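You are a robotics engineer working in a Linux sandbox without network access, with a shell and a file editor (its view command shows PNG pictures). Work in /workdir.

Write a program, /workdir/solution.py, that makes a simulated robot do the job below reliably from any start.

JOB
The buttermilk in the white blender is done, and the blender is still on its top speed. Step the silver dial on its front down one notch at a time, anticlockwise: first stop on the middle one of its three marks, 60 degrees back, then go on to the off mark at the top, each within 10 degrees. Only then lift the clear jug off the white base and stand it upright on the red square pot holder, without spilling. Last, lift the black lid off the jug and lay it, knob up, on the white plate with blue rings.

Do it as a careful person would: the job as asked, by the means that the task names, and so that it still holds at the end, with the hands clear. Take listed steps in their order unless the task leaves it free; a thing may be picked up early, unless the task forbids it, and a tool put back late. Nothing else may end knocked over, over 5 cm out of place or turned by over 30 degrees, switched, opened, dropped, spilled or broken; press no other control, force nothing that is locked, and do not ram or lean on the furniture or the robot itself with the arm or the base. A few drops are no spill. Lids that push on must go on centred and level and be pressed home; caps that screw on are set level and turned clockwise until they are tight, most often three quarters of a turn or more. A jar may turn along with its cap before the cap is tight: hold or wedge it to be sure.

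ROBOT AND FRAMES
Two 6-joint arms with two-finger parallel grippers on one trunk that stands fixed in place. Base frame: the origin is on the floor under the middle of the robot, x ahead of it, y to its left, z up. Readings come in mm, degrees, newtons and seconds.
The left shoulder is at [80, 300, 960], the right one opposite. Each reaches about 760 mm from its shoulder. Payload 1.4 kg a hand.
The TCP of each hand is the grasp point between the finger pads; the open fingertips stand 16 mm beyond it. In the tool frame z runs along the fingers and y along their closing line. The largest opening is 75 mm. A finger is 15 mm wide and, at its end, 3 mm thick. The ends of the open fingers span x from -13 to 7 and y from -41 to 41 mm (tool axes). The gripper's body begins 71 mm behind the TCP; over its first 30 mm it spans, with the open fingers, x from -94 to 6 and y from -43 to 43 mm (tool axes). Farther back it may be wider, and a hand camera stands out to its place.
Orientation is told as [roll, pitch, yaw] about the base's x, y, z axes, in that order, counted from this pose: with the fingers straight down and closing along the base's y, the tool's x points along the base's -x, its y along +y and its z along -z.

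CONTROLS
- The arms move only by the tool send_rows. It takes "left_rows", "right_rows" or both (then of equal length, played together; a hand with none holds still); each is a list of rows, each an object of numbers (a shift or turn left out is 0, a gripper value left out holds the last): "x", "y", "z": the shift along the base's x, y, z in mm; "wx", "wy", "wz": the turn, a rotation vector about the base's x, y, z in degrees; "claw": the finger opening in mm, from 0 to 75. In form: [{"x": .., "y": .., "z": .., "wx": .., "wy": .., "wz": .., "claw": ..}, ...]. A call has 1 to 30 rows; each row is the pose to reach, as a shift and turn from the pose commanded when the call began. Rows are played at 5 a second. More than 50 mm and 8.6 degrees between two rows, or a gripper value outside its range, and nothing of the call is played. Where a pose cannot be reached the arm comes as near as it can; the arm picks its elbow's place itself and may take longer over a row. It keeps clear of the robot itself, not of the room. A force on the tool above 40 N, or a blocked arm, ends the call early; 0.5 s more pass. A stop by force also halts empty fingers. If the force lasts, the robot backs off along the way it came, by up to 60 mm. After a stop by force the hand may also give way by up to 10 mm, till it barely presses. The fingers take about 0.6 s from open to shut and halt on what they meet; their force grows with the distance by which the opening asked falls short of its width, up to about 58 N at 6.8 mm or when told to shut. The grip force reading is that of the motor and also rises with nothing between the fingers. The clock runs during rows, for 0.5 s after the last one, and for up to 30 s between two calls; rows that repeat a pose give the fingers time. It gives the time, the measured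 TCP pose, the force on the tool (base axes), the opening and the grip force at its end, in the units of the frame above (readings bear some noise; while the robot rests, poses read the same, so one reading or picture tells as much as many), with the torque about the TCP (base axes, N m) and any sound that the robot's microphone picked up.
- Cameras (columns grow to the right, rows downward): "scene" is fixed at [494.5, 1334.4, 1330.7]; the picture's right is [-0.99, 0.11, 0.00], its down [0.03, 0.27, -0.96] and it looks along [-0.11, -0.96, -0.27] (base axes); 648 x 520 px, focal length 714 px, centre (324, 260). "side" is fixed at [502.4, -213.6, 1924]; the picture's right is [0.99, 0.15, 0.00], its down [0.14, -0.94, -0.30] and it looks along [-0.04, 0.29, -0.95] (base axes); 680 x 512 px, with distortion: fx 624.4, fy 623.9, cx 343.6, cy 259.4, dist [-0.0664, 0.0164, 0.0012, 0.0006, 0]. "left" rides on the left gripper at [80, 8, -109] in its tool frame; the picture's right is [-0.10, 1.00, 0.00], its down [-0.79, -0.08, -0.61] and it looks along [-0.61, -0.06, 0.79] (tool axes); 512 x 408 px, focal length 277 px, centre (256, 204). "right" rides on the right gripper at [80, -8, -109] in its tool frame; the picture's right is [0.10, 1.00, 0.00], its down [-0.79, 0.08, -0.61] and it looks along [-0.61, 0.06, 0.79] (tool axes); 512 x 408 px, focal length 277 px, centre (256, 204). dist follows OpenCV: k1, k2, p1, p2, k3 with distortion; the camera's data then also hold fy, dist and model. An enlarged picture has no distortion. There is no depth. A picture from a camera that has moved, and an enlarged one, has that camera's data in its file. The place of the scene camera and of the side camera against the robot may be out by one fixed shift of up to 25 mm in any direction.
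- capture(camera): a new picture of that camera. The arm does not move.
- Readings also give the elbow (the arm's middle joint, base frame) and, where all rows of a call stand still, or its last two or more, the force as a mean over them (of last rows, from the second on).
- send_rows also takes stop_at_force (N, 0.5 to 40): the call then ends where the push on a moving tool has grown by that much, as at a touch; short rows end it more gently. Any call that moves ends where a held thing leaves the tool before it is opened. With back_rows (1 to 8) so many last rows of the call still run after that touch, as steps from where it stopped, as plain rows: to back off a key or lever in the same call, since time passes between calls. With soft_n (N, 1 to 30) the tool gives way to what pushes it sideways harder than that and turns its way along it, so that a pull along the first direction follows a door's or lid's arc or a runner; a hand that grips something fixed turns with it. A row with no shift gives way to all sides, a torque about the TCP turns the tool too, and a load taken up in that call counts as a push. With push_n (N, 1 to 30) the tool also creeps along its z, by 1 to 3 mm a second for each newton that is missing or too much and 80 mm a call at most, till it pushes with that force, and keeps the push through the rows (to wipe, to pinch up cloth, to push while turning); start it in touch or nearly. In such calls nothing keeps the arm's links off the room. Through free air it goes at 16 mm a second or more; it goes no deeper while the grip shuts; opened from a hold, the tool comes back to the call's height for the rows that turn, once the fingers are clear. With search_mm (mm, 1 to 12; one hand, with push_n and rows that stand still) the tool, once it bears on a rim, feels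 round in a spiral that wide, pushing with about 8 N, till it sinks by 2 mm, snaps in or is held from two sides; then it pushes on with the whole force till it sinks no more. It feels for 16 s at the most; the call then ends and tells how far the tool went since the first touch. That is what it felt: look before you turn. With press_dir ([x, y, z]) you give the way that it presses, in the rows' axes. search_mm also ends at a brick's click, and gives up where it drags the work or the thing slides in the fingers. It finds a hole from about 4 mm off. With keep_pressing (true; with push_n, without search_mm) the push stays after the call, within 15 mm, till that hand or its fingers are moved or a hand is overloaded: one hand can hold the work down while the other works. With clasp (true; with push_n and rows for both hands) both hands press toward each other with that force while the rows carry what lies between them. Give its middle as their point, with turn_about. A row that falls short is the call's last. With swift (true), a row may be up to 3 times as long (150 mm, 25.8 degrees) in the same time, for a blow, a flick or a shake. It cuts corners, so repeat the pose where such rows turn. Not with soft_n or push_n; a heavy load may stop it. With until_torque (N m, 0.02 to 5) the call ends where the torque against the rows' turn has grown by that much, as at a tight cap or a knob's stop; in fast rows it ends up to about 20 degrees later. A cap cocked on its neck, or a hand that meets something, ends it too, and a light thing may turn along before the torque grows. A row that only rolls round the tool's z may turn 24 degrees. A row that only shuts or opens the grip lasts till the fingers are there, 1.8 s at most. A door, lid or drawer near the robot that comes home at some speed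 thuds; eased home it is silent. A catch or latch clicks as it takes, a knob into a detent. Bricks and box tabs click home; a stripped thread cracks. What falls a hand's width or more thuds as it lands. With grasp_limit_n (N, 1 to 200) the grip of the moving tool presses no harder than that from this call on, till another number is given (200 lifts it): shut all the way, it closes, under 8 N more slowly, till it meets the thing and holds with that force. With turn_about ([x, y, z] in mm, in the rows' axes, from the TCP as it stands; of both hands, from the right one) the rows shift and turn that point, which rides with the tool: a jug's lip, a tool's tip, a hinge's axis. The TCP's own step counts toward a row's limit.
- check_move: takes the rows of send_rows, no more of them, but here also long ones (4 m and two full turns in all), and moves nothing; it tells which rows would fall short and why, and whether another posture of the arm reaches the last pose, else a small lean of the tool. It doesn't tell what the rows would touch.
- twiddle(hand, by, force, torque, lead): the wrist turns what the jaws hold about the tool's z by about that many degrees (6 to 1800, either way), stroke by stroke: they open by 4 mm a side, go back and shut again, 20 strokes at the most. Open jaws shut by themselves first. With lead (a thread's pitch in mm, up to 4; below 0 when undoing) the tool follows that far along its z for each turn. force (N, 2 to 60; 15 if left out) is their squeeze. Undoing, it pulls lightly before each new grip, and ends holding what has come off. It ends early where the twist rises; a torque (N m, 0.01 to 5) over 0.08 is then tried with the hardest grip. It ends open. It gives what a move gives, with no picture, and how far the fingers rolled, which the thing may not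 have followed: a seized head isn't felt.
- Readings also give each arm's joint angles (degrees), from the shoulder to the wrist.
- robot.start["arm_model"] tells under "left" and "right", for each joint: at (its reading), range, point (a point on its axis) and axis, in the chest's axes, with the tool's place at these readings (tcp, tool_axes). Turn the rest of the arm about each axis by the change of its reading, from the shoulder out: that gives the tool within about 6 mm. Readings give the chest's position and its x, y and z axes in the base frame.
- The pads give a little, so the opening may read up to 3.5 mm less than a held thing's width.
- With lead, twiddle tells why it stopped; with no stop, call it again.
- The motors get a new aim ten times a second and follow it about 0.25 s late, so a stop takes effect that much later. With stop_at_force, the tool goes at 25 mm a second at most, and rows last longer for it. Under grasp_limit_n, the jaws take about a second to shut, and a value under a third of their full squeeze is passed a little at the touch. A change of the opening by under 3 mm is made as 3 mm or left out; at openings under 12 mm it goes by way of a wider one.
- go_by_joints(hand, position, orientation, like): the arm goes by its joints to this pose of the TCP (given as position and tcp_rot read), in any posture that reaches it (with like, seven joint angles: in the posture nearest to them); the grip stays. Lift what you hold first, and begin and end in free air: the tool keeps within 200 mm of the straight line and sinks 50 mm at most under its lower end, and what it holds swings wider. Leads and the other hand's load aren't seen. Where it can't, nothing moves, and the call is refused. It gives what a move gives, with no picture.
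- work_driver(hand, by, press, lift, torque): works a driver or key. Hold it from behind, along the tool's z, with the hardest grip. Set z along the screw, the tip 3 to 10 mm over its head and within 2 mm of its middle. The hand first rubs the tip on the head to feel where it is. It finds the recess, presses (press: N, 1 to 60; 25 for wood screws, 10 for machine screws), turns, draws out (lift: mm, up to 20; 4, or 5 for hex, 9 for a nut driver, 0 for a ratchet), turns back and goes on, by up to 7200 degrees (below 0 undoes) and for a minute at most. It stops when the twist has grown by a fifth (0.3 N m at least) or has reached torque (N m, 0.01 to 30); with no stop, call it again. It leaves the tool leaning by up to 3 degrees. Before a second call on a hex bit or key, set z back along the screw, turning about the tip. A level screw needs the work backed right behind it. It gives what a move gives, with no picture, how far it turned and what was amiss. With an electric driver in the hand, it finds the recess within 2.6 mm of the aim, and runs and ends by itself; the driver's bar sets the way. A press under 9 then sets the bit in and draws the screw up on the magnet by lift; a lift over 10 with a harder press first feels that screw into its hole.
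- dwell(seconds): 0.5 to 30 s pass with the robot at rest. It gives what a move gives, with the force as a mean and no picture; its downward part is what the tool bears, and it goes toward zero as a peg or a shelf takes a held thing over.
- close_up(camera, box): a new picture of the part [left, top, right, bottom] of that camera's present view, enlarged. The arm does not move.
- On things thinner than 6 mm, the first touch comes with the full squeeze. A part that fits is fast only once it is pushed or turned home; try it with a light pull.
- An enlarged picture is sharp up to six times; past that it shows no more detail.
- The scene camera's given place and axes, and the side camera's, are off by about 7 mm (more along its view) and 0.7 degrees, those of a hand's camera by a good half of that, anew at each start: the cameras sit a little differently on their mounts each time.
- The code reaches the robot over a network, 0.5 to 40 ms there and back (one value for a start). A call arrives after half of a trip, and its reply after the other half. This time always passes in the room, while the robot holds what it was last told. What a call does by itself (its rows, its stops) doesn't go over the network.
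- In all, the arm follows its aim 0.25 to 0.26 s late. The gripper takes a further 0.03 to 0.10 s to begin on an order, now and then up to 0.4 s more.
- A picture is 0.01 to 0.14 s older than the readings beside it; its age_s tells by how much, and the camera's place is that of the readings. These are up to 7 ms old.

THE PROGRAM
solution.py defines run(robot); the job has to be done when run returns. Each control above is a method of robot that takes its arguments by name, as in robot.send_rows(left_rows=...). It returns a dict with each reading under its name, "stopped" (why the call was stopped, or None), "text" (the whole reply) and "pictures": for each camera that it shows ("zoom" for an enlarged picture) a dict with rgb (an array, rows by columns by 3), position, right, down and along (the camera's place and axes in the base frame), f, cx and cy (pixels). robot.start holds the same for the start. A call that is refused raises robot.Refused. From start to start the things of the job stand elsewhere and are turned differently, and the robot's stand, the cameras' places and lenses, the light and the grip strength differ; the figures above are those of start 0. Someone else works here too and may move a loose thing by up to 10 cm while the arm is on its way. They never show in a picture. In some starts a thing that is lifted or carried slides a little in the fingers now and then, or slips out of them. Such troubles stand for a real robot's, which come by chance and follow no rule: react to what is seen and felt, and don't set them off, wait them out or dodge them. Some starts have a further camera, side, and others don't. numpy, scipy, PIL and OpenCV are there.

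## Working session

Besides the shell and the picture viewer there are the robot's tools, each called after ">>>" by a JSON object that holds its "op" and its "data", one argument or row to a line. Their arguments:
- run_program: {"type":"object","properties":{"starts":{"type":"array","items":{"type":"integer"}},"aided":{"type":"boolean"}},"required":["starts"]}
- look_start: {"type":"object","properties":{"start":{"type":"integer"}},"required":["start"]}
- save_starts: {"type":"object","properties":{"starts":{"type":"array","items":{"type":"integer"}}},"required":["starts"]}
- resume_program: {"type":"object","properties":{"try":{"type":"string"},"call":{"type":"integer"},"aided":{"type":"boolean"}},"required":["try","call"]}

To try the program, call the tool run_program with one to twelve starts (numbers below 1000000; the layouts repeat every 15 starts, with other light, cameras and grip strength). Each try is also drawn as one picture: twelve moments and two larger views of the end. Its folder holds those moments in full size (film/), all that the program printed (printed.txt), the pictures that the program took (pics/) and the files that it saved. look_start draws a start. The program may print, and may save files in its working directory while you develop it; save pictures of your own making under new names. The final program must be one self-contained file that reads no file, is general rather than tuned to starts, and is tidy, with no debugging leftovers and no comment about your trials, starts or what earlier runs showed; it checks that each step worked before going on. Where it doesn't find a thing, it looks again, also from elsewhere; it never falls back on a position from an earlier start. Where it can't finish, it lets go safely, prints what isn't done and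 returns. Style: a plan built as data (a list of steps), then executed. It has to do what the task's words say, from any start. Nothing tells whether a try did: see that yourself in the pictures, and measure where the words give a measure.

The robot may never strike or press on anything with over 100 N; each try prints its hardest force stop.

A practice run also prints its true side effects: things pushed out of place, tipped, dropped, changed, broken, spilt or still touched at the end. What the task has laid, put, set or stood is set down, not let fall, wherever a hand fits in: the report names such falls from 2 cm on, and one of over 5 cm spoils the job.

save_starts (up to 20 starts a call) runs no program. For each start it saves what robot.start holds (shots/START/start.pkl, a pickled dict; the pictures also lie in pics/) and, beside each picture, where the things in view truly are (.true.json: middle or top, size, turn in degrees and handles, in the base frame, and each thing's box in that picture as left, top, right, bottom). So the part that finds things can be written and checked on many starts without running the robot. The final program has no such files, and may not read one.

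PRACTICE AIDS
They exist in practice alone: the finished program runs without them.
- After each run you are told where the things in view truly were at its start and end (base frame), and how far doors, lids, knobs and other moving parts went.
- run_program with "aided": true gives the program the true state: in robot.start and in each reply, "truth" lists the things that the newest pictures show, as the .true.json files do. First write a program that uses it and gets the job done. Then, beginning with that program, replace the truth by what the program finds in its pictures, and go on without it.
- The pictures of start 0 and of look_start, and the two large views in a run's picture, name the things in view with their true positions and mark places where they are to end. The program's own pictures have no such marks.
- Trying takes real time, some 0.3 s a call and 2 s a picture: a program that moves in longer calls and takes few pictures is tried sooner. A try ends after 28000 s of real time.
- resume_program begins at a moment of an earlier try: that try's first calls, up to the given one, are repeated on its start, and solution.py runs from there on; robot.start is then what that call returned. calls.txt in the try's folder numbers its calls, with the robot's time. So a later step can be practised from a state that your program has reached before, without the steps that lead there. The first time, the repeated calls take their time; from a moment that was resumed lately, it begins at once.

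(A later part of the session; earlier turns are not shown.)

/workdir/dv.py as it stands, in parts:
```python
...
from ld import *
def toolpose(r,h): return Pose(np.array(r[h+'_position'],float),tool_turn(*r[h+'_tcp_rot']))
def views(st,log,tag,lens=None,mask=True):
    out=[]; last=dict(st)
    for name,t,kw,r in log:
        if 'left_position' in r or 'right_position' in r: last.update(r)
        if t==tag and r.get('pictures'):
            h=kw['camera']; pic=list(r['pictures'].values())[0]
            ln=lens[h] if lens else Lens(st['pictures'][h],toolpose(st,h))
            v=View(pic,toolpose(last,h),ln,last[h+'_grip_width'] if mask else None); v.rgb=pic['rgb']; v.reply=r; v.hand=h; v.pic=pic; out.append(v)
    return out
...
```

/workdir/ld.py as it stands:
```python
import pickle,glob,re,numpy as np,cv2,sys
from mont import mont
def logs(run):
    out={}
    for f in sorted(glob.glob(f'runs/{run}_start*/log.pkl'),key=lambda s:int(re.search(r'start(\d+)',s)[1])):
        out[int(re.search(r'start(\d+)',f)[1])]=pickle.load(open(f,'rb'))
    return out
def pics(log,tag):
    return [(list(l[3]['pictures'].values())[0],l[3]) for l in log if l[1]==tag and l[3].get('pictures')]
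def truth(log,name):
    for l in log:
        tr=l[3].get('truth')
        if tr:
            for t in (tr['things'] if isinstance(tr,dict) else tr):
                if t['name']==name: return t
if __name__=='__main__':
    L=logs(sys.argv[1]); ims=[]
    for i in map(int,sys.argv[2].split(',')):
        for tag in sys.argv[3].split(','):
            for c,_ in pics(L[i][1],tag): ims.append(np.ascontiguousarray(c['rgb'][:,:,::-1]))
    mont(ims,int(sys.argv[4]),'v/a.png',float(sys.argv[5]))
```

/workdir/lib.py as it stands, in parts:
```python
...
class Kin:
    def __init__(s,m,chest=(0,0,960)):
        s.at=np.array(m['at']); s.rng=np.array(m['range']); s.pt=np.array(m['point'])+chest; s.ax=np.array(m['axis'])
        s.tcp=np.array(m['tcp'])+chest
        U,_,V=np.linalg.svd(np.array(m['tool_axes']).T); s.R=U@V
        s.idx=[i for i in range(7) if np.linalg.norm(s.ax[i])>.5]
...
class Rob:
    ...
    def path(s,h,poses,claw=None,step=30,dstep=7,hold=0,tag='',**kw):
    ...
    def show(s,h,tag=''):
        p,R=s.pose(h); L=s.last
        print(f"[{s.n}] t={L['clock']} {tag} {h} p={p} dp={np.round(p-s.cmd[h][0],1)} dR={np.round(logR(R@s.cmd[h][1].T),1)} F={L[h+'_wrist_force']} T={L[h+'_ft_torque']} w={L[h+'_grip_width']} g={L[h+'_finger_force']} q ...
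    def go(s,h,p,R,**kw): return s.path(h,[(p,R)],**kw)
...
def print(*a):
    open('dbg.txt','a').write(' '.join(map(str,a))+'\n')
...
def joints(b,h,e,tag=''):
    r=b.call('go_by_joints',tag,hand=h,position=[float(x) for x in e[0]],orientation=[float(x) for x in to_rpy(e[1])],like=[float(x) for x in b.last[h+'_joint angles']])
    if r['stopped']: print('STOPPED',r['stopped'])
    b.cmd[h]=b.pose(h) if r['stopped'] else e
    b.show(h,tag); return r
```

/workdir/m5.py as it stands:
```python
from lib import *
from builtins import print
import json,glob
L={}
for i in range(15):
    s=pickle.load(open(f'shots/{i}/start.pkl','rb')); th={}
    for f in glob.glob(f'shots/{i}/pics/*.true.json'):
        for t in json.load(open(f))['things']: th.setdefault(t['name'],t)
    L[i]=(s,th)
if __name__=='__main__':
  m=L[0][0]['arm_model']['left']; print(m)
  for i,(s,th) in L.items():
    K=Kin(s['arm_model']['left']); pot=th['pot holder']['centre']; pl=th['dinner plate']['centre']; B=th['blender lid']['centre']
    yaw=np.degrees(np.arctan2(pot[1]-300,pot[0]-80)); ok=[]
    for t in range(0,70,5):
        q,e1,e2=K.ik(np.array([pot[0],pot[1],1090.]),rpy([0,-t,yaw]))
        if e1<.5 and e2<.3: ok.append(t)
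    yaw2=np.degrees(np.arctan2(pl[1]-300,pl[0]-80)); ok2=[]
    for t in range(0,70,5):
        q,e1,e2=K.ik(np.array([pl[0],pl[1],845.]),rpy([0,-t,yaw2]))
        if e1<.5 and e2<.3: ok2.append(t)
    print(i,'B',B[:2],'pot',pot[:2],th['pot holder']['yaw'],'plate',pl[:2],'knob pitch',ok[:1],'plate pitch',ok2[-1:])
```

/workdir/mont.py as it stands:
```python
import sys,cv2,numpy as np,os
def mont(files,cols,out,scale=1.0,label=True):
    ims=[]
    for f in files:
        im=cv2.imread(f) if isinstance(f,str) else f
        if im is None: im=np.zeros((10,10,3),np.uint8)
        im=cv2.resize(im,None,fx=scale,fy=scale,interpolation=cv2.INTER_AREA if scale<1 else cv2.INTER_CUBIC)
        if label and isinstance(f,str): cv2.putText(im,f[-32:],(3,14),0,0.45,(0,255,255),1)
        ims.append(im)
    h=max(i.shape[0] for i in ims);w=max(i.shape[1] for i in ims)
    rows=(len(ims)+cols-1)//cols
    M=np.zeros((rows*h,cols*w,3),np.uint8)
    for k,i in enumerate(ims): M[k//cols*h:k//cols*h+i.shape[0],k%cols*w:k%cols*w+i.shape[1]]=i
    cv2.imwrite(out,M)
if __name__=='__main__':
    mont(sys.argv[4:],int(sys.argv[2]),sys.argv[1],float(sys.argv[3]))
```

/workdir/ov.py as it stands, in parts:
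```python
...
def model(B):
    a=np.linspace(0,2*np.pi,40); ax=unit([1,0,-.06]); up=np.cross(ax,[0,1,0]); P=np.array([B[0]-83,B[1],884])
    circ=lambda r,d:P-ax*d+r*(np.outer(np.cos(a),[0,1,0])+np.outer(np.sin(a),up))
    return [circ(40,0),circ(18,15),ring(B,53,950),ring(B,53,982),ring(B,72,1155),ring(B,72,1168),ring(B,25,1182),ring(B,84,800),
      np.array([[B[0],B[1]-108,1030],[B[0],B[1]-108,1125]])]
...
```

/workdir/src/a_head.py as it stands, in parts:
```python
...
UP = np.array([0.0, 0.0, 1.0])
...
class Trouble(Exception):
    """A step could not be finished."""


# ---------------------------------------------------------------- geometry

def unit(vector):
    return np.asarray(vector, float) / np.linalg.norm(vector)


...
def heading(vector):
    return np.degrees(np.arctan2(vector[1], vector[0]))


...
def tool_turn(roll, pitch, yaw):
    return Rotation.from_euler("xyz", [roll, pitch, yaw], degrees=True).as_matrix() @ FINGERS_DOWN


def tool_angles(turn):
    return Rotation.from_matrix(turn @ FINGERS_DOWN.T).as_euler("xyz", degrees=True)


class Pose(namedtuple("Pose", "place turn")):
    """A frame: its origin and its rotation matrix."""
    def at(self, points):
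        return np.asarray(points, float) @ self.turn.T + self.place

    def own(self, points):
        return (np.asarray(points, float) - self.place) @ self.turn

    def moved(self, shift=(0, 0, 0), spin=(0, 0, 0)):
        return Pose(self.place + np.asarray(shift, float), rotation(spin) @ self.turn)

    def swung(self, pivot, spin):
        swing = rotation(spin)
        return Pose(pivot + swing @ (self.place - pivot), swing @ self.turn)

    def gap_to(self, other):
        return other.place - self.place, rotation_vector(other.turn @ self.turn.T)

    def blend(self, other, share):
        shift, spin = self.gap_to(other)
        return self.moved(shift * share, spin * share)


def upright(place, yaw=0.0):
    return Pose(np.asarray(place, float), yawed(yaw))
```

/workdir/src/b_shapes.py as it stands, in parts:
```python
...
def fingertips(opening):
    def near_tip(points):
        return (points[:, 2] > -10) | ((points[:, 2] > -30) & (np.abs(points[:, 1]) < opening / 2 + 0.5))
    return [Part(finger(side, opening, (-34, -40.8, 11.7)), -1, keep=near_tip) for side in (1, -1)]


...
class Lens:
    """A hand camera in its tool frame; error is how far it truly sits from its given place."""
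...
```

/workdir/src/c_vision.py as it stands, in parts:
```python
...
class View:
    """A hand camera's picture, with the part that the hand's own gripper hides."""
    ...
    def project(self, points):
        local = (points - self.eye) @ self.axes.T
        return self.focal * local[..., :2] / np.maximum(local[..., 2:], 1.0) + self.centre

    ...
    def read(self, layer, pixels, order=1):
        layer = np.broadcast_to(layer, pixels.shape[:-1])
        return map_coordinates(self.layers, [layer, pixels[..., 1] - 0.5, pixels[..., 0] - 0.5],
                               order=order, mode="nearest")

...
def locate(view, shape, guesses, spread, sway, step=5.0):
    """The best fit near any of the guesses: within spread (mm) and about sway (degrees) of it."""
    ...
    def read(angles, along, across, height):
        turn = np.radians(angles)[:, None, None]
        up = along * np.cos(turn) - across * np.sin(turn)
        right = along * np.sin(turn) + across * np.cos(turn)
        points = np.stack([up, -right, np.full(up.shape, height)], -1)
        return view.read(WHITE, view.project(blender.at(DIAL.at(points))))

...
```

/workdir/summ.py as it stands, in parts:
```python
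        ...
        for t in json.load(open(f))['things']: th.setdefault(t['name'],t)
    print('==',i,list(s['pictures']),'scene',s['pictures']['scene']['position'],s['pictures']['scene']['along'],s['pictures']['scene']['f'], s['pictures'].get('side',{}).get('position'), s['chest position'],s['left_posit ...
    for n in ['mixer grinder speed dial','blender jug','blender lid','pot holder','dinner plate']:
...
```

View /workdir/start0/pics/000_scene.png

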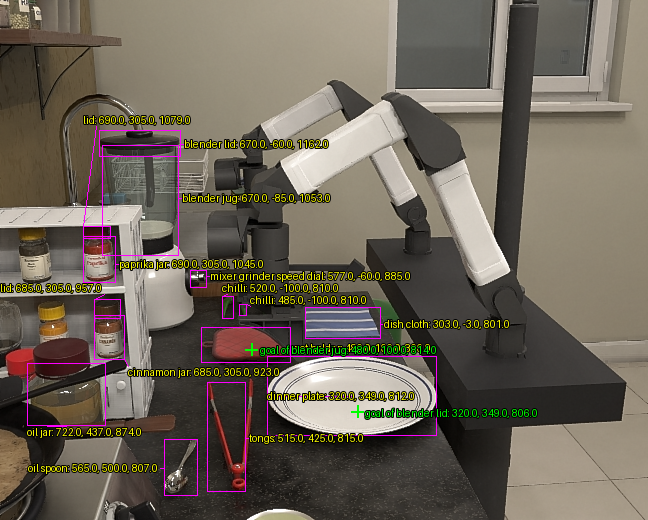

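```bash
cd /workdir && cut -c1-260 runs/012_start10/dbg.txt; echo; cut -c1-260 runs/013_start10/dbg.txt
```

```text
[1] t=47.4 load right p=[ 680.3 -169.  1081.3] dp=[  0.3  -2.1 -52.6] dR=[-4.4  8.3 -0.3] F=[3.7, 0.3, -4.0] T=[-0.34, 0.2, 0.05] w=16.3 g=51.9 q=[16.0, 30.5, 0.0, 87.9, -28.8, 106.1, 0.8]
   TRUTH blender jug {'yaw': -88.0, 'tilt': 0, 'foot_top_z': [950.0, 1155.0], 'handles': [[674.0, -169.0, 1077.0]]}
    err [ 0.3 -0.3  2.9] [ 0.4 -0.4 -0.1]
[4] t=48.3 load right p=[ 679.9 -168.9 1084.1] dp=[   6.5   -1.8 -105.6] dR=[-8.9 16.7 -0.9] F=[-3.2, -0.7, -10.0] T=[-0.59, -0.1, 0.02] w=16.3 g=51.7 q=[16.1, 30.4, 0.0, 87.8, -29.0, 106.3, 1.0]
   TRUTH blender jug {'yaw': -88.0, 'tilt': 0, 'foot_top_z': [950.0, 1155.0], 'handles': [[674.0, -169.0, 1077.0]]}
    err [-0.1 -0.2  5.7] [ 0.7 -0.8 -0.2]
[6] t=49.1 lift right p=[ 680.7 -168.8 1086.3] dp=[  11.8   -0.9 -132.5] dR=[-10.3  19.6  -1. ] F=[-4.3, -0.6, -10.9] T=[-0.86, -0.18, -0.04] w=16.3 g=51.8 q=[16.1, 30.3, 0.0, 86.7, -26.9, 106.2, 1.0]
   TRUTH blender jug {'yaw': -88.0, 'tilt': 1, 'foot_top_z': [949.0, 1158.0], 'handles': [[674.0, -169.0, 1079.0]]}
    err [ 0.7 -0.1 -7.1] [ 0.5  0.  -0.2]
[8] t=50.0 lift right p=[ 682.3 -168.1 1097. ] dp=[  16.3    0.7 -147. ] dR=[-10.9  21.6  -0.8] F=[-9.5, -2.2, -14.5] T=[-0.83, -0.36, 0.04] w=16.3 g=51.7 q=[16.1, 30.2, 0.0, 82.5, -20.7, 106.2, 1.0]
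   TRUTH blender jug {'yaw': -88.0, 'tilt': 3, 'foot_top_z': [956.0, 1170.0], 'handles': [[676.0, -168.0, 1089.0]]}
    err [  2.3   0.6 -21.4] [-0.1  2.  -0.1]
[11] t=50.8 same right p=[ 682.  -168.5 1097.7] dp=[  16.     0.3 -146.3] dR=[-10.9  21.5  -0.9] F=[-1.8, -0.7, -12.7] T=[-0.83, -0.27, 0.01] w=16.3 g=51.9 q=[16.0, 30.2, 0.0, 82.4, -20.7, 106.1, 1.0]
   TRUTH blender jug {'yaw': -88.0, 'tilt': 3, 'foot_top_z': [956.0, 1171.0], 'handles': [[676.0, -168.0, 1089.0]]}
    err [  2.    0.2 -20.7] [-0.1  1.9 -0.2]
[13] t=51.7 carry right p=[ 654.8 -108.  1103.7] dp=[  16.2    6.5 -138.6] dR=[-13.7  20.2  -0.6] F=[14.6, 6.8, -6.0] T=[-0.96, -0.09, -0.1] w=16.3 g=52.3 q=[22.3, 27.6, 0.0, 85.0, -20.7, 107.0, 0.3]
   TRUTH blender jug {'yaw': -82.0, 'tilt': 3, 'foot_top_z': [958.0, 1176.0], 'handles': [[648.0, -105.0, 1094.0]]}
    err [  3.    5.3 -14.7] [-0.9  1.7  0.2]
[15] t=52.7 carry right p=[ 555.    80.7 1102.6] dp=[  -0.4   32.9 -139.5] dR=[-19.3  14.9   3.4] F=[6.7, 13.1, -7.5] T=[-0.94, -0.4, -0.1] w=15.8 g=52.2 q=[42.3, 27.7, 0.0, 85.2, -21.1, 108.1, 1.0]
   TRUTH blender jug {'yaw': -66.0, 'tilt': 3, 'foot_top_z': [954.0, 1169.0], 'handles': [[543.0, 77.0, 1088.0]]}
    err [-12.3  27.8 -15.8] [-0.7  1.6  4.2]
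[18] t=53.7 down right p=[ 567.5   50.1 1042.4] dp=[   4.9   -3.7 -119.7] dR=[-18.4  14.4  -1.2] F=[0.5, 0.7, -4.3] T=[-0.78, -0.39, -0.04] w=15.8 g=52.1 q=[39.9, 30.1, 0.0, 96.8, -36.3, 110.3, 0.4]
   TRUTH blender jug {'yaw': -71.0, 'tilt': 2, 'foot_top_z': [897.0, 1109.0], 'handles': [[558.0, 43.0, 1030.0]]}
    err [ 0.2 -2.8  2.4] [-0.5  0.4 -0.4]
[20] t=54.6 down right p=[566.9  50.8 975.3] dp=[  -0.6   -7.2 -124.6] dR=[-18.9  14.6  -1.2] F=[0.7, 0.9, -6.3] T=[-0.82, -0.47, 0.05] w=15.9 g=51.8 q=[40.1, 37.1, 0.0, 102.1, -48.1, 110.3, 0.2]
   TRUTH blender jug {'yaw': -73.0, 'tilt': 5, 'foot_top_z': [822.0, 1044.0], 'handles': [[557.0, 43.0, 961.0]]}
    err [-0.4 -2.1 -4.7] [-1.   0.8 -0.3]
[23] t=55.4 z25 right p=[568.7  52.1 970.3] dp=[   0.    -6.8 -113.9] dR=[-18.   13.5  -1.1] F=[-2.3, -3.4, -5.1] T=[-0.92, -0.4, -0.02] w=15.8 g=51.8 q=[40.0, 38.7, 0.0, 102.3, -51.1, 110.3, 0.2]
   TRUTH blender jug {'yaw': -73.0, 'tilt': 4, 'foot_top_z': [820.0, 1038.0], 'handles': [[558.0, 44.0, 956.0]]}
    err [ 1.4 -0.8  5.3] [-0.2 -0.2 -0.2]
[25] t=56.3 z15 right p=[568.5  52.1 957.9] dp=[  -0.9   -7.5 -115.9] dR=[-18.2  13.8  -1.2] F=[0.2, -0.3, -5.7] T=[-0.94, -0.36, -0.05] w=15.8 g=51.9 q=[40.0, 40.1, 0.0, 102.7, -52.7, 110.3, 0.2]
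   TRUTH blender jug {'yaw': -73.0, 'tilt': 4, 'foot_top_z': [808.0, 1026.0], 'handles': [[558.0, 44.0, 944.0]]}
    err [ 1.2 -0.8  2.9] [-0.4  0.  -0.3]
[27] t=57.1 z5 right p=[569.1  52.9 956. ] dp=[  -1.    -7.3 -107.4] dR=[-17.4  12.8  -1.1] F=[2.3, 1.5, -5.7] T=[-0.94, -0.26, -0.04] w=15.8 g=52.1 q=[40.1, 41.1, 0.0, 102.9, -55.1, 110.3, 0.2]
   TRUTH blender jug {'yaw': -73.0, 'tilt': 3, 'foot_top_z': [808.0, 1023.0], 'handles': [[559.0, 45.0, 942.0]]}
    err [ 1.8 -0.  11. ] [ 0.4 -0.9 -0.2]
[29] t=57.9 z-5 right p=[570.4  53.6 953.6] dp=[ -0.5  -7.2 -99.3] dR=[-16.2  11.7  -1.2] F=[-0.1, -0.8, -4.9] T=[-0.9, -0.24, -0.04] w=15.8 g=51.4 q=[40.0, 42.3, 0.0, 103.0, -57.8, 110.3, 0.4]
   TRUTH blender jug {'yaw': -73.0, 'tilt': 1, 'foot_top_z': [810.0, 1019.0], 'handles': [[560.0, 46.0, 940.0]]}
    err [ 3.1  0.7 18.6] [ 1.6 -1.9 -0.2]
[31] t=58.8 z-15 right p=[570.4  54.8 951.8] dp=[ -1.2  -6.6 -90.7] dR=[-15.2  11.1  -1.2] F=[-0.3, -0.9, -4.0] T=[-0.79, -0.19, 0.0] w=15.8 g=52.1 q=[40.1, 43.2, 0.0, 103.0, -59.7, 110.3, 0.8]
   TRUTH blender jug {'yaw': -73.0, 'tilt': 0, 'foot_top_z': [811.0, 1017.0], 'handles': [[561.0, 47.0, 938.0]]}
    err [ 3.1  1.9 26.8] [ 2.5 -2.5 -0.2]
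[33] t=59.6 unload right p=[571.3  54.5 950.4] dp=[ -3.4  -6.3 -60.7] dR=[-7.3  6.4 -0.7] F=[1.1, 1.4, -7.7] T=[-0.06, -0.36, -0.06] w=15.8 g=52.0 q=[40.0, 42.4, 0.0, 102.3, -55.8, 110.5, 1.5]
   TRUTH blender jug {'yaw': -73.0, 'tilt': 2, 'foot_top_z': [809.0, 1019.0], 'handles': [[562.0, 47.0, 938.0]]}
    err [ 0.9 -0.3 -1.4] [ 1.6 -0.5 -0.5]
[35] t=60.5 unload right p=[571.   54.  946.7] dp=[ 0.6 -0.8 -5.1] dR=[ 1.3 -0.  -0.5] F=[0.9, 2.0, -1.0] T=[0.31, -0.16, -0.04] w=15.8 g=51.9 q=[40.0, 42.5, 0.0, 102.3, -55.4, 110.5, 1.6]
   TRUTH blender jug {'yaw': -73.0, 'tilt': 2, 'foot_top_z': [808.0, 1019.0], 'handles': [[562.0, 46.0, 937.0]]}
    err [ 0.6 -0.8 -5.1] [ 1.3 -0.  -0.5]
[38] t=61.9 open right p=[572.  52. 946.] dp=[ 1.6 -2.8 -5.8] dR=[ 1.6  0.2 -1.1] F=[0.4, -0.9, -0.5] T=[0.1, -0.12, 0.09] w=45.8 g=0.0 q=[39.9, 42.6, 0.0, 102.4, -55.3, 111.0, 1.9]
   TRUTH blender jug {'yaw': -73.0, 'tilt': 1, 'foot_top_z': [807.0, 1017.0], 'handles': [[560.0, 44.0, 935.0]]}
[40] t=63.8 back right p=[487.8  25.  944.2] dp=[ 2.   1.  -7.6] dR=[-0.2  0.8  0. ] F=[3.6, 4.0, -3.1] T=[-0.03, 0.14, 0.04] w=45.8 g=0.0 q=[44.5, 29.7, 0.0, 125.5, -64.3, 114.5, 0.9]
   TRUTH blender jug {'yaw': -73.0, 'tilt': 2, 'foot_top_z': [806.0, 1018.0], 'handles': [[558.0, 42.0, 934.0]]}
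   TRUTH pot holder {'centre': [524.0, 157.0, 806.0], 'yaw': 91.0}

[1] t=65.4 away right p=[ 400.  -151.  1008.7] dp=[ 0.  -1.   8.7] dR=[ 0.1 -1.2  0.2] F=[1.7, 0.8, -2.3] T=[0.0, -0.09, -0.02] w=46.3 g=0.0 q=[31.9, -21.2, 0.0, 142.6, -11.3, 110.6, 7.3]
   TRUTH blender lid {'centre': [531.0, 146.0, 1022.0], 'tilt': 2, 'foot_top_z': [1000.0, 1044.0], 'handles': [[531.0, 145.0, 1036.0]]}
   TRUTH blender jug {'centre': [538.0, 122.0, 912.0], 'tilt': 2, 'foot_top_z': [806.0, 1018.0]}
[3] t=66.8  left p=[400.4 301.3 998.2] dp=[ 0.4  1.3 -1.8] dR=[ 0.2  0.8 -0. ] F=[5.4, -0.8, 2.9] T=[0.06, 0.07, 0.07] w=75.0 g=0.1 q=[-0.2, 6.9, 0.0, 92.9, 61.0, 90.0, -0.3]
[4] t=68.5  left p=[ 436.9  178.2 1120.1] dp=[ 0.5  0.7 -5.9] dR=[0.3 1.  0.5] F=[2.2, 0.0, 1.3] T=[0.02, 0.1, 0.09] w=70.0 g=0.1 q=[17.7, 2.0, 0.0, 78.5, 55.5, 89.5, -0.5]
[5] t=69.3  settle left p=[ 437.2  177.  1123.4] dp=[ 1.1  0.1 -7.3] dR=[0.5 1.2 0.5] F=[-1.4, 0.2, -2.8] T=[-0.02, -0.02, 0.05] w=70.0 g=0.1 q=[17.9, 1.9, 0.0, 78.0, 55.5, 89.5, -0.8]
    err [ 0.8 -0.5 -2.6] [0.3 0.4 0.1]
[6] t=70.0  settle left p=[ 436.9  177.3 1124.9] dp=[ 1.5 -0.  -7.9] dR=[0.3 1.5 0.4] F=[0.2, -0.7, -2.2] T=[0.0, 0.04, 0.03] w=70.0 g=0.1 q=[17.7, 1.8, 0.0, 77.9, 55.6, 88.9, -0.8]
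    err [ 0.5 -0.2 -1.1] [-0.1  0.4 -0. ]
   TRUTH blender lid {'centre': [531.0, 146.0, 1022.0], 'tilt': 2, 'foot_top_z': [1000.0, 1044.0], 'handles': [[531.0, 145.0, 1036.0]]}
   TRUTH blender jug {'centre': [538.0, 122.0, 912.0], 'tilt': 2, 'foot_top_z': [806.0, 1018.0]}
[9] t=72.1  left p=[ 519.4  150.4 1100. ] dp=[-2.6  2.8  2.1] dR=[-0.1  0.1  0.3] F=[-8.7, 3.6, -7.1] T=[0.04, -0.03, -0.04] w=70.0 g=0.1 q=[17.7, 18.6, 0.0, 64.7, 50.6, 88.8, -0.9]
[10] t=72.8  settle left p=[ 522.   147.9 1095.1] dp=[-3.2  2.5  5.2] dR=[-0.2 -0.5  0. ] F=[-5.2, 2.5, -1.9] T=[-0.01, 0.06, -0.08] w=70.0 g=0.1 q=[18.0, 19.2, 0.0, 64.9, 50.0, 89.0, -0.9]
    err [-1.4  0.3  5.1] [-0.3 -0.9 -0.3]
[11] t=73.6  settle left p=[ 524.3  147.1 1087.3] dp=[-2.   1.9  1.5] dR=[-0.3 -0.2 -0.1] F=[-0.7, 1.2, -0.8] T=[-0.06, -0.01, 0.06] w=70.0 g=0.1 q=[18.0, 20.2, 0.0, 64.9, 50.0, 89.1, -0.7]
    err [ 0.9 -0.5 -2.7] [-0.1  0.1 -0.2]
   TRUTH blender lid {'centre': [531.0, 146.0, 1022.0], 'tilt': 2, 'foot_top_z': [1000.0, 1044.0], 'handles': [[531.0, 145.0, 1036.0]]}
   TRUTH blender jug {'centre': [538.0, 122.0, 912.0], 'tilt': 2, 'foot_top_z': [806.0, 1018.0]}
[14] t=75.4 down left p=[ 528.6  146.1 1065.7] dp=[ 2.3  0.9 -0.1] dR=[ 0.  -0.   0.1] F=[4.9, -0.5, 2.7] T=[-0.01, 0.11, 0.01] w=70.0 g=0.4 q=[18.0, 20.1, 0.0, 70.0, 45.3, 89.4, -0.7]
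   TRUTH blender lid {'centre': [532.0, 147.0, 1022.0], 'tilt': 1, 'foot_top_z': [1001.0, 1044.0], 'handles': [[532.0, 147.0, 1036.0]]}
   TRUTH blender jug {'centre': [539.0, 122.0, 912.0], 'tilt': 1, 'foot_top_z': [807.0, 1017.0]}
[17] t=76.9 down left p=[ 530.7  145.8 1065. ] dp=[4.4 0.6 6.2] dR=[-0.2 -1.   0.3] F=[5.0, -1.2, 4.1] T=[0.07, 0.03, 0.02] w=70.0 g=0.0 q=[18.1, 19.5, 0.0, 71.5, 43.4, 89.6, -0.7]
   TRUTH blender lid {'centre': [534.0, 147.0, 1022.0], 'tilt': 1, 'foot_top_z': [1001.0, 1044.0], 'handles': [[534.0, 146.0, 1036.0]]}
   TRUTH blender jug {'centre': [539.0, 122.0, 912.0], 'tilt': 1, 'foot_top_z': [807.0, 1017.0]}
[19] t=78.3 down left p=[ 530.6  146.  1064.5] dp=[ 4.3  0.8 12.7] dR=[-0.5 -2.1  0.2] F=[3.1, -0.9, 4.6] T=[0.08, 0.1, 0.02] w=70.0 g=0.0 q=[18.1, 18.4, 0.0, 73.8, 41.1, 89.7, -0.7]
   TRUTH blender lid {'centre': [535.0, 147.0, 1022.0], 'tilt': 1, 'foot_top_z': [1000.0, 1044.0], 'handles': [[535.0, 146.0, 1036.0]]}
   TRUTH blender jug {'centre': [539.0, 122.0, 912.0], 'tilt': 1, 'foot_top_z': [807.0, 1017.0]}
[21] t=79.7 down left p=[ 531.8  146.3 1064. ] dp=[ 5.5  1.1 19.2] dR=[-0.6 -3.1  0.3] F=[-1.5, 0.9, 3.2] T=[0.15, 0.1, 0.05] w=70.0 g=0.0 q=[18.1, 17.7, 0.0, 75.4, 39.2, 89.9, -0.7]
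   TRUTH blender lid {'centre': [536.0, 147.0, 1022.0], 'tilt': 1, 'foot_top_z': [1000.0, 1044.0], 'handles': [[537.0, 147.0, 1036.0]]}
   TRUTH blender jug {'centre': [540.0, 123.0, 912.0], 'tilt': 1, 'foot_top_z': [807.0, 1018.0]}
[24] t=81.1 down left p=[ 534.9  146.3 1063.8] dp=[ 8.6  1.1 26. ] dR=[-0.6 -4.3  0.6] F=[2.6, -1.2, 7.4] T=[0.19, 0.1, 0.1] w=70.0 g=0.0 q=[18.1, 17.3, 0.0, 76.7, 37.1, 90.3, -0.9]
   TRUTH blender lid {'centre': [539.0, 148.0, 1022.0], 'tilt': 2, 'foot_top_z': [1000.0, 1045.0], 'handles': [[540.0, 148.0, 1036.0]]}
   TRUTH blender jug {'centre': [541.0, 123.0, 912.0], 'tilt': 2, 'foot_top_z': [807.0, 1018.0]}
[26] t=82.5 down left p=[ 541.1  144.6 1063.7] dp=[14.8 -0.6 32.9] dR=[-1.3 -6.7  0.6] F=[1.4, 0.1, 6.2] T=[0.18, 0.02, 0.06] w=70.0 g=0.1 q=[18.2, 16.7, 0.0, 79.0, 33.0, 90.5, -0.9]
   TRUTH blender lid {'centre': [537.0, 146.0, 1022.0], 'tilt': 1, 'foot_top_z': [1000.0, 1044.0], 'handles': [[537.0, 146.0, 1036.0]]}
   TRUTH blender jug {'centre': [540.0, 123.0, 912.0], 'tilt': 1, 'foot_top_z': [807.0, 1017.0]}
[29] t=84.4 grip left p=[ 540.6  140.4 1063.9] dp=[14.3 -4.8 33.1] dR=[-2.  -6.7 -0.1] F=[2.6, -1.0, 7.1] T=[0.15, 0.05, 0.05] w=50.4 g=30.6 q=[18.3, 16.6, 0.0, 79.2, 32.5, 89.6, -0.8]
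   TRUTH blender lid {'centre': [538.0, 147.0, 1022.0], 'tilt': 1, 'foot_top_z': [1000.0, 1044.0], 'handles': [[538.0, 147.0, 1036.0]]}
   TRUTH blender jug {'centre': [540.0, 123.0, 912.0], 'tilt': 1, 'foot_top_z': [807.0, 1017.0]}
[32] t=86.0 lift left p=[ 537.6  141.1 1065.1] dp=[11.3 -4.1 22.3] dR=[-1.7 -5.6 -0.2] F=[-3.9, 1.7, -0.9] T=[-0.03, -0.24, -0.04] w=50.4 g=30.6 q=[18.3, 17.0, 0.0, 77.8, 34.9, 89.5, -0.9]
   TRUTH blender lid {'centre': [534.0, 148.0, 1024.0], 'tilt': 2, 'foot_top_z': [1000.0, 1047.0], 'handles': [[535.0, 148.0, 1037.0]]}
   TRUTH blender jug {'centre': [539.0, 123.0, 912.0], 'tilt': 1, 'foot_top_z': [807.0, 1017.0]}
[34] t=87.6 lift left p=[ 534.8  141.6 1067.5] dp=[ 8.5 -3.6 12.7] dR=[-1.3 -3.7 -0.3] F=[-3.1, 1.2, -2.5] T=[-0.02, -0.16, 0.03] w=50.4 g=30.1 q=[18.2, 18.1, 0.0, 74.5, 38.9, 89.2, -0.7]
   TRUTH blender lid {'centre': [530.0, 148.0, 1026.0], 'tilt': 4, 'foot_top_z': [1000.0, 1053.0], 'handles': [[531.0, 148.0, 1040.0]]}
   TRUTH blender jug {'centre': [539.0, 123.0, 912.0], 'tilt': 1, 'foot_top_z': [807.0, 1017.0]}
[36] t=89.2 lift left p=[ 532.   140.7 1070.7] dp=[ 5.7 -4.5  3.9] dR=[-1.1 -1.9 -0.2] F=[-3.0, 1.0, -3.9] T=[-0.06, -0.15, -0.03] w=50.4 g=30.0 q=[18.3, 19.5, 0.0, 70.7, 43.0, 89.1, -0.4]
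   TRUTH blender lid {'centre': [526.0, 147.0, 1030.0], 'tilt': 6, 'foot_top_z': [1000.0, 1060.0], 'handles': [[528.0, 147.0, 1043.0]]}
   TRUTH blender jug {'centre': [537.0, 122.0, 912.0], 'tilt': 2, 'foot_top_z': [806.0, 1018.0]}
[39] t=90.9 lift left p=[ 523.6  144.  1076.5] dp=[-2.7 -1.2 -2.3] dR=[-0.2  0.6 -0.1] F=[-4.9, 1.7, -3.5] T=[-0.06, -0.07, -0.04] w=50.4 g=30.4 q=[18.3, 20.4, 0.0, 66.8, 48.8, 89.1, -0.4]
   TRUTH blender lid {'centre': [516.0, 151.0, 1037.0], 'tilt': 9, 'foot_top_z': [1003.0, 1071.0], 'handles': [[518.0, 150.0, 1050.0]]}
   TRUTH blender jug {'centre': [537.0, 122.0, 912.0], 'tilt': 2, 'foot_top_z': [806.0, 1018.0]}
[41] t=92.5 lift left p=[ 522.3  144.8 1088.7] dp=[-4.  -0.4 -2.1] dR=[-0.1  0.6 -0.1] F=[-5.6, 0.8, -4.5] T=[-0.04, -0.08, -0.02] w=50.4 g=30.2 q=[18.4, 21.1, 0.0, 62.8, 52.0, 89.3, -0.4]
   TRUTH blender lid {'centre': [515.0, 152.0, 1049.0], 'tilt': 9, 'foot_top_z': [1015.0, 1084.0], 'handles': [[517.0, 151.0, 1063.0]]}
   TRUTH blender jug {'centre': [537.0, 122.0, 912.0], 'tilt': 2, 'foot_top_z': [806.0, 1018.0]}
```

View /workdir/runs/012_start10/film.png

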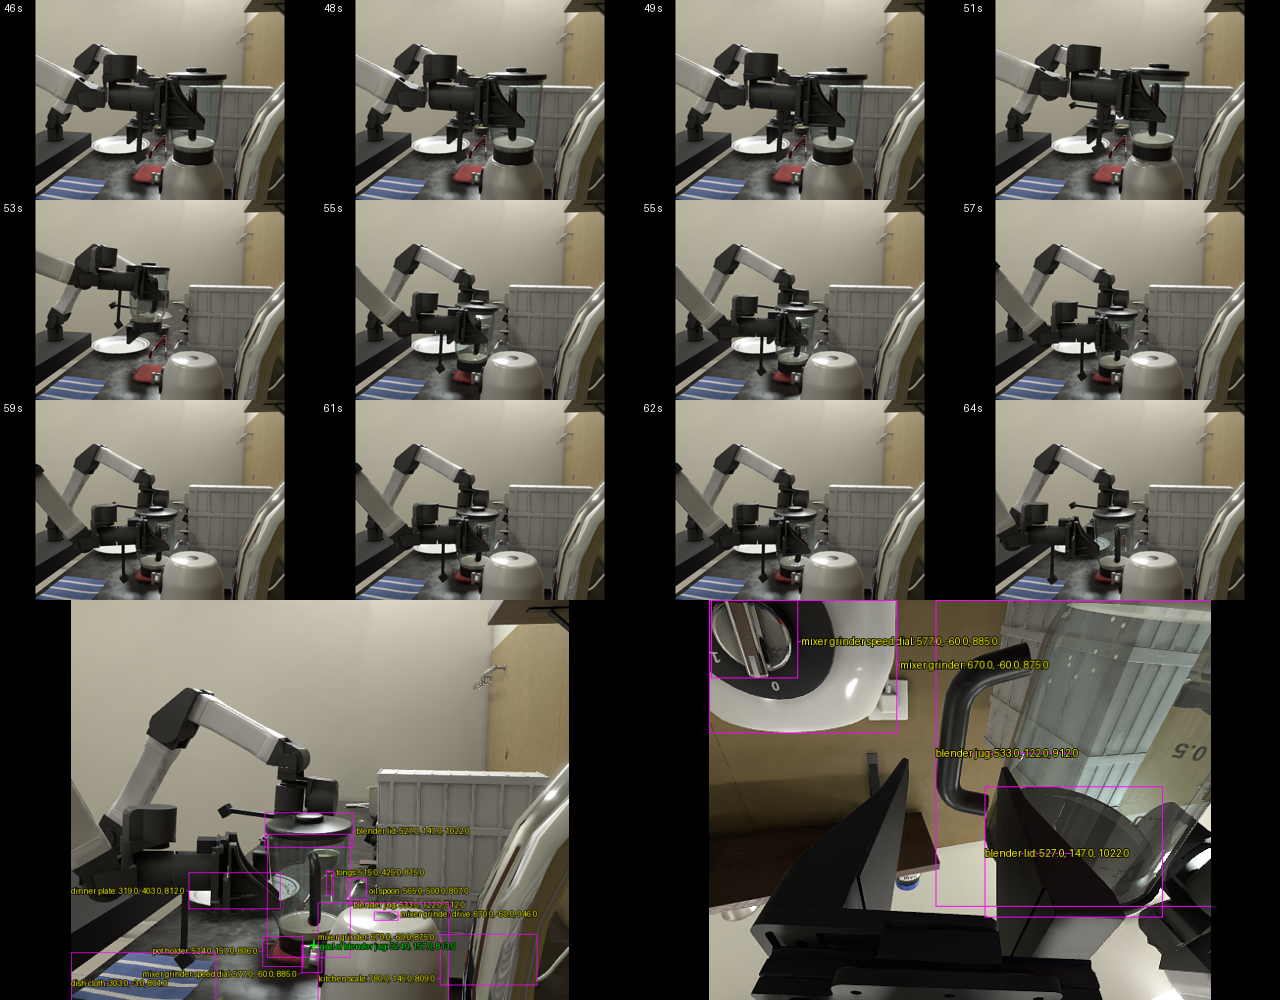

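```bash
cd /workdir && python3 -c "
from ld import *
st,log=logs('013')[10]
ims=[np.ascontiguousarray((255*(r['pictures']['left']['rgb'][:,:,::-1]/255.)**.7).astype(np.uint8)) for n,t,kw,r in log if n=='capture' and kw['camera']=='left']
print(len(ims)); mont([ims[i] for i in (0,1,2,len(ims)-1)],2,'v/a.png',1.25)
"; python3 - <<'E'
import sys; sys.path.insert(0,'/workdir')
import os; os.chdir('/workdir')
from ld import *
st,log=logs('014')[0]
for n,t,kw,r in log:
    if n=='close_up': print(t,kw,r['pictures']['zoom']['rgb'].shape,r['pictures']['zoom']['f'],r['pictures']['zoom']['cx'], r.keys())
E
```

```text
8
padzoom {'camera': 'left', 'box': [128, 0, 347, 174]} (408, 512, 3) 647.6 299.3 dict_keys(['stopped', 'text', '2.34 times; it has an f, cx and cy of its own', 'truth', 'pictures'])
platezoom {'camera': 'right', 'box': [180, 23, 347, 156]} (408, 512, 3) 849.3 233.0 dict_keys(['stopped', 'text', '3.07 times; it has an f, cx and cy of its own', 'truth', 'pictures'])
surveyzoom {'camera': 'right', 'box': [117, 6, 380, 216]} (408, 512, 3) 538.2 270.6 dict_keys(['stopped', 'text', '1.94 times; it has an f, cx and cy of its own', 'truth', 'pictures'])
dialzoom {'camera': 'right', 'box': [162, 79, 342, 222]} (408, 512, 3) 787.9 267.4 dict_keys(['stopped', 'text', '2.84 times; it has an f, cx and cy of its own', 'truth', 'pictures'])
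dialprezoom {'camera': 'right', 'box': [139, 89, 349, 256]} (408, 512, 3) 675.4 285.3 dict_keys(['stopped', 'text', '2.44 times; it has an f, cx and cy of its own', 'truth', 'pictures'])
```

View /workdir/v/a.png

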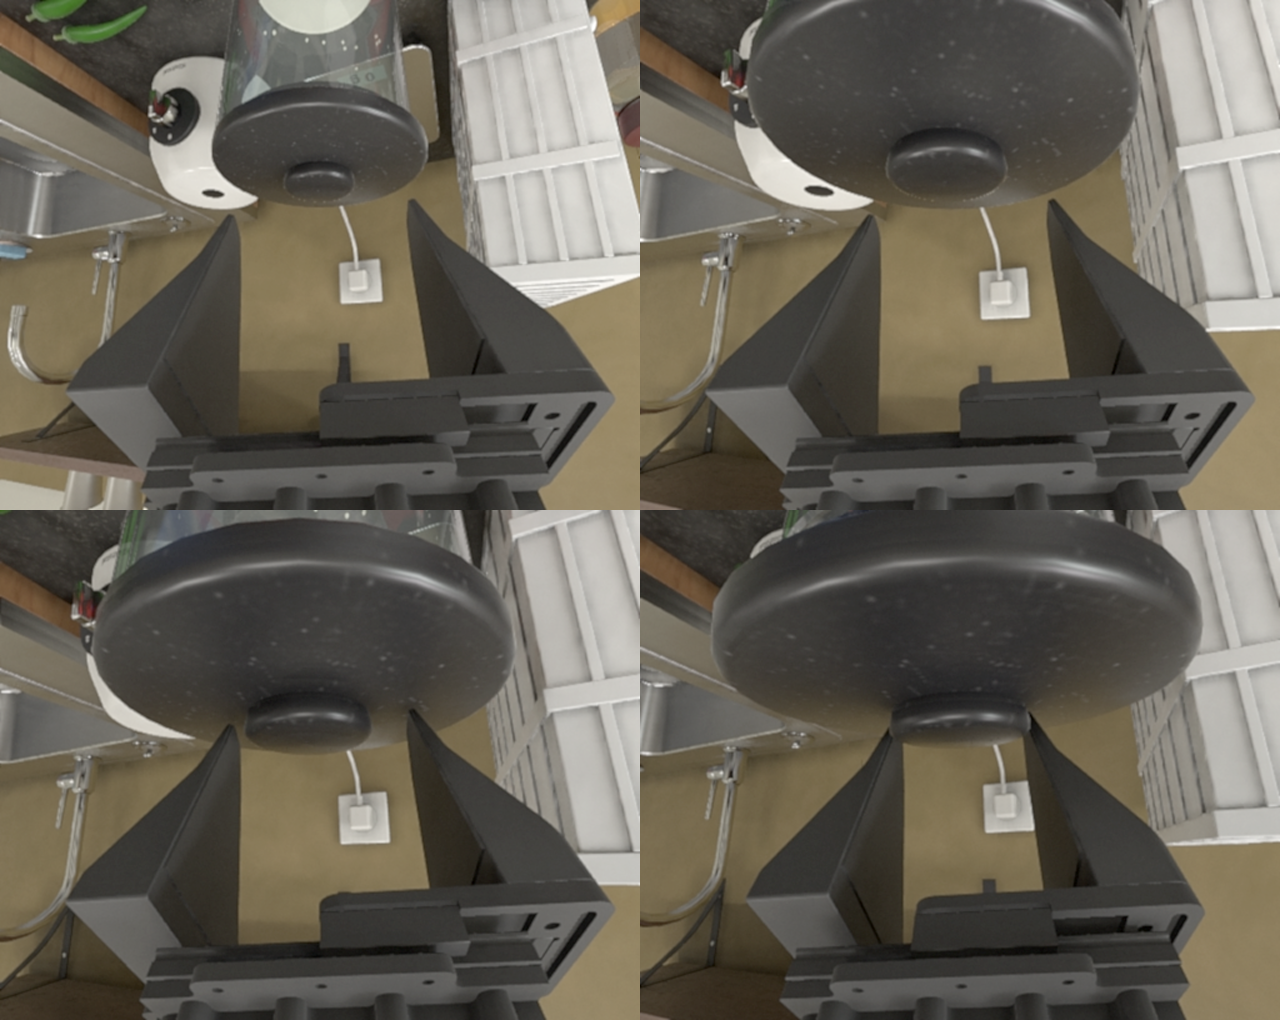

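```bash
cd /workdir && cat > src/d_arm.py <<'E'
# ---------------------------------------------------------------- arms

JOINT_STIFFNESS = np.array([80, 80, 80, 10, 10, 10.0])  # N m per radian
STRAIGHTEST_ELBOW = 20
WIDE_OPEN = 75


class Chain:
    """An arm's six joints."""

    def __init__(self, model, chest):
        moving = np.linalg.norm(model["axis"], axis=1) > 0.5
        self.rest, self.limits, points, axes = (np.array(model[key], float)[moving]
                                                for key in ("at", "range", "point", "axis"))
        self.points, self.axes = chest.at(points), axes @ chest.turn.T
        turn = Rotation.from_matrix(chest.turn @ np.transpose(model["tool_axes"])).as_matrix()
        self.tool = Pose(chest.at(model["tcp"]), turn)

    def forward(self, angles):
        """The tool's pose, with a point and the direction of each joint's axis."""
        link, points, axes = upright((0, 0, 0)), [], []
        for point, axis, change in zip(self.points, self.axes, angles - self.rest):
            points.append(link.at(point))
            axes.append(link.turn @ unit(axis))
            link = link.swung(points[-1], axes[-1] * change)
        return Pose(link.at(self.tool.place), link.turn @ self.tool.turn), np.array(points), np.array(axes)

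    def solve(self, goal):
        """The angles that come nearest to the goal, and by how much they miss it."""
        angles = self.rest
        for _ in range(40):
            tool, points, axes = self.forward(angles)
            miss = np.r_[tool.gap_to(goal)] * [1, 1, 1, 3, 3, 3]
            if np.abs(miss).max() < 0.05:
                break
            slopes = np.c_[np.radians(np.cross(axes, tool.place - points)), 3 * axes]
            change = np.linalg.solve(slopes @ slopes.T + 0.05 * np.eye(6), slopes @ miss)
            angles = np.clip(angles + change * min(1, 20 / np.abs(change).max()), *self.limits.T)
        return angles, np.linalg.norm(miss)

    def margin(self, *goals):
        """The least room that any joint has left at these goals; below zero if out of reach."""
        def room(angles, miss):
            return min(*(angles - self.limits[:, 0]), *(self.limits[:, 1] - angles),
                       angles[2] - STRAIGHTEST_ELBOW) - miss
        return min(room(*self.solve(goal)) for goal in goals)

    def braced(self, goal, mass_centre, weight):
        """The pose to command so that the soft joints, under this load, sag to the goal."""
        angles, _ = self.solve(goal)
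        tool, points, axes = self.forward(angles)
        torques = np.cross(axes, tool.at(mass_centre) - points) @ UP * weight / 1000
        return self.forward(angles + np.degrees(torques / JOINT_STIFFNESS))[0]


class Arm:
    """One arm with its gripper and camera. aim is the pose last commanded."""

    def __init__(self, robot, readings, side):
        self.robot, self.readings, self.side = robot, readings, side
        chest = Pose(np.array(readings["chest position"]), np.transpose(readings["chest axes"]))
        self.chain = Chain(readings["arm_model"][side], chest)
        self.shoulder = self.chain.points[1]
        self.aim = self.pose
        self.lens = Lens(readings["pictures"][side], self.pose)
        self.finger_pictures = [readings["pictures"][side]["rgb"]]

    @property
    def pose(self):
        return Pose(np.array(self.readings[self.side + "_position"], float),
                    tool_turn(*self.readings[self.side + "_tcp_rot"]))

    @property
    def opening(self):
        return self.readings[self.side + "_grip_width"]

    def order(self, control, aim, **arguments):
        try:
            reply = control(**arguments)
        except self.robot.Refused as refusal:
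            raise Trouble(f"the {self.side} arm refused: {refusal}") from refusal
        self.readings.update(reply)
        self.aim = self.pose if reply["stopped"] else aim
        if reply["stopped"]:
            raise Trouble(f"the {self.side} arm stopped: {reply['stopped']}")

    def play(self, aims, claw=None, **options):
        grip = {} if claw is None else {"claw": float(claw)}
        for first in range(0, len(aims), 30):
            part = aims[first:first + 30]
            rows = [dict(zip(("x", "y", "z", "wx", "wy", "wz"), np.r_[self.aim.gap_to(aim)].tolist()), **grip)
                    for aim in part]
            self.order(self.robot.send_rows, part[-1], **{self.side + "_rows": rows}, **options)

    def move(self, goal, claw=None, pace=35):
        self.play(self.aim.path_to(goal, pace, 7), claw)

    def reach(self, goal, claw=None, pace=15):
        """Move to the goal, and make up for what the soft joints fall short by."""
        for _ in range(4):
            shift, spin = self.pose.gap_to(goal)
            if claw is None and np.linalg.norm(shift) < 1.5 and np.linalg.norm(spin) < 0.8:
                break
            self.move(self.aim.moved(shift, spin), claw, pace)
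            claw = None

    def leap(self, aim):
        """Go by the joints, which unlike rows bears any lag behind the aim."""
        self.order(self.robot.go_by_joints, aim, hand=self.side, position=aim.place.tolist(),
                   orientation=tool_angles(aim.turn).tolist(), like=self.readings[self.side + "_joint angles"])

    def wait(self, seconds):
        self.order(self.robot.dwell, self.aim, seconds=seconds)

    def grip(self, force, width, name):
        self.play([self.aim] * 2, 0, grasp_limit_n=force)
        require(abs(self.opening - width) < 5, f"the fingers missed the {name}")

    def release(self, claw):
        self.play([self.aim] * 3, claw)

    def facing(self, eye, point):
        """The tool's pose that puts its camera at eye, looking at the point."""
        sight = np.subtract(point, eye)
        pitch = np.degrees(np.arcsin(unit(sight)[2])) + 75
        turn = tool_turn(0, -pitch, heading(sight))
        return Pose(eye - turn @ self.lens.place, turn)

    def look(self):
        picture = self.robot.capture(camera=self.side)["pictures"][self.side]
        if self.opening > WIDE_OPEN - 0.5 and len(self.finger_pictures) < 4:
            self.calibrate(picture)
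        return View(picture, self.pose, self.lens, self.opening)

    def calibrate(self, picture):
        """Find the camera's true place from the fingertips, the one thing dark in all pictures."""
        self.finger_pictures.append(picture["rgb"])
        self.lens.error = np.zeros(3)
        view = View({**picture, "rgb": np.max(self.finger_pictures, 0)}, self.pose, self.lens, None)
        fit = locate(view, fingertips(WIDE_OPEN), [self.pose], (10, 10, 10), (0, 0, 0), 2)
        if fit.support > 0.5:
            self.lens.error = -self.pose.own(fit.pose.place)

    def zoom(self, points, margin):
        """An enlarged view of these points and so many mm round them."""
        local = self.pose.own(np.atleast_2d(points))
        pixels = self.lens.project(local)
        border = margin * self.lens.focal / np.linalg.norm(local - self.lens.place, axis=1, keepdims=True)
        low, high = (pixels - border).min(0), (pixels + border).max(0)
        half = self.lens.size / 2 * np.clip(((high - low) / self.lens.size).max(), 1 / 6, 0.99)
        middle = np.clip((low + high) / 2, half, self.lens.size - half)
        reply = self.robot.close_up(camera=self.side, box=np.r_[middle - half, middle + half].astype(int).tolist())
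        return View(reply["pictures"]["zoom"], self.pose, self.lens, self.opening)
E
python3 - <<'E'
s=open('src/a_head.py').read()
s=s.replace('''    def blend(self, other, share):
        shift, spin = self.gap_to(other)
        return self.moved(shift * share, spin * share)
''','''    def path_to(self, other, longest, widest):
        """Even steps to the other pose, none longer or turning wider than this."""
        shift, spin = self.gap_to(other)
        count = int(max(np.linalg.norm(shift) / longest, np.linalg.norm(spin) / widest)) + 1
        return [self.moved(shift * share, spin * share) for share in np.arange(1, count + 1) / count]
''')
s=s.replace('''    """A step could not be finished."""

''','''    """A step could not be finished."""


def require(condition, complaint):
    if not condition:
        raise Trouble(complaint)

''')
open('src/a_head.py','w').write(s)
E
cat > m15.py <<'E'
from dv import *
from m5 import L
exec(open('src/d_arm.py').read())
np.set_printoptions(suppress=True,linewidth=200,precision=1)
s=L[0][0]; A={h:Arm(None,dict(s),h) for h in ('left','right')}
for h,eye,tg in (('left',(270,470,1090),(520,100,812)),('left',(270,470,1090),(520,100,880)),('left',(300,350,1150),(520,0,812)),('left',(290,420,1150),(520,280,812)),('right',(300,-160,1100),(340,350,812)),('right',(300,-100,1160),(420,400,812)),('right',(330,-100,1160),(250,400,812)),('right',(270,-100,1020),(620,-60,900)),('right',(280,-250,1060),(660,-120,900)),('right',(280,-10,1060),(660,0,900))):
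    p=A[h].facing(np.array(eye,float),tg); print(h,eye,p.place,tool_angles(p.turn),A[h].chain.solve(p),A[h].chain.margin(p))
E
python3 m15.py
```

```text
left (270, 470, 1090) [ 337.9  355.4 1064.1] [ -0.  -43.1 -56. ] (array([-27.9,  -1.8,  90.6,  85.5,  47.2, -81.6]), np.float64(0.0023903000502461325)) 2.4783122271958344
left (270, 470, 1090) [ 339.1  353.7 1079.8] [  0.  -49.8 -56. ] (array([-31.2,  -1.1,  88.6,  88. ,  40.3, -85.5]), np.float64(5.242927412049957)) -5.242927412049957
left (300, 350, 1150) [ 361.7  237.  1107.2] [  0.  -35.7 -57.8] (array([  2.4,  -1. ,  78.3,  80.5,  61.2, -49.7]), np.float64(0.007038650469190991)) 7.444620306917891
left (290, 420, 1150) [ 385.5  352.6 1081.1] [  0.  -23.5 -31.3] (array([-12.3,   7.9,  72.4,  82.1,  74. , -41.2]), np.float64(0.04668125881522227)) 5.826035018291255
right (300, -160, 1100) [ 303.   -26.1 1081.6] [  0.  -45.6  85.5] (array([ 38.2,  -1.1,  89.6,  56.7,  58.3, -37.1]), np.float64(0.012070639056174887)) 31.27475766089004
right (300, -100, 1160) [ 323.5   29.9 1130.7] [ -0.  -40.9  76.5] (array([ 46.2,  16.6,  55.8,  70.8,  70.7, -23.8]), np.float64(0.026902284415551155)) 17.14909583296583
right (330, -100, 1160) [ 301.9   28.7 1129.7] [  0.  -40.5  99.1] (array([ 45.2,  22.6,  45.5,  85.2,  58.3, -46.2]), np.float64(0.01758045805965042)) 2.7622218497375757
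right (270, -100, 1020) [ 403.1  -77.3 1026.4] [ -0.  -56.2   6.5] (array([ 42.4,  -3.7, 112.2,  21.1, 119.1,  21.9]), np.float64(0.002390140123536245)) 58.89262635657846
right (280, -250, 1060) [ 405.3 -199.3 1059.6] [  0.  -53.3  18.9] (array([ 15.1, -17. , 114.8,  29. ,  87. ,  -2.2]), np.float64(0.056221773194704894)) 58.9492493254269
right (280, -10, 1060) [ 414.7    1.  1057. ] [ -0.  -52.2   1.5] (array([ 50. ,  15.7,  79.9,  43.9, 126.3,  34.7]), np.float64(0.03410229546555044)) 44.04799038963484
```

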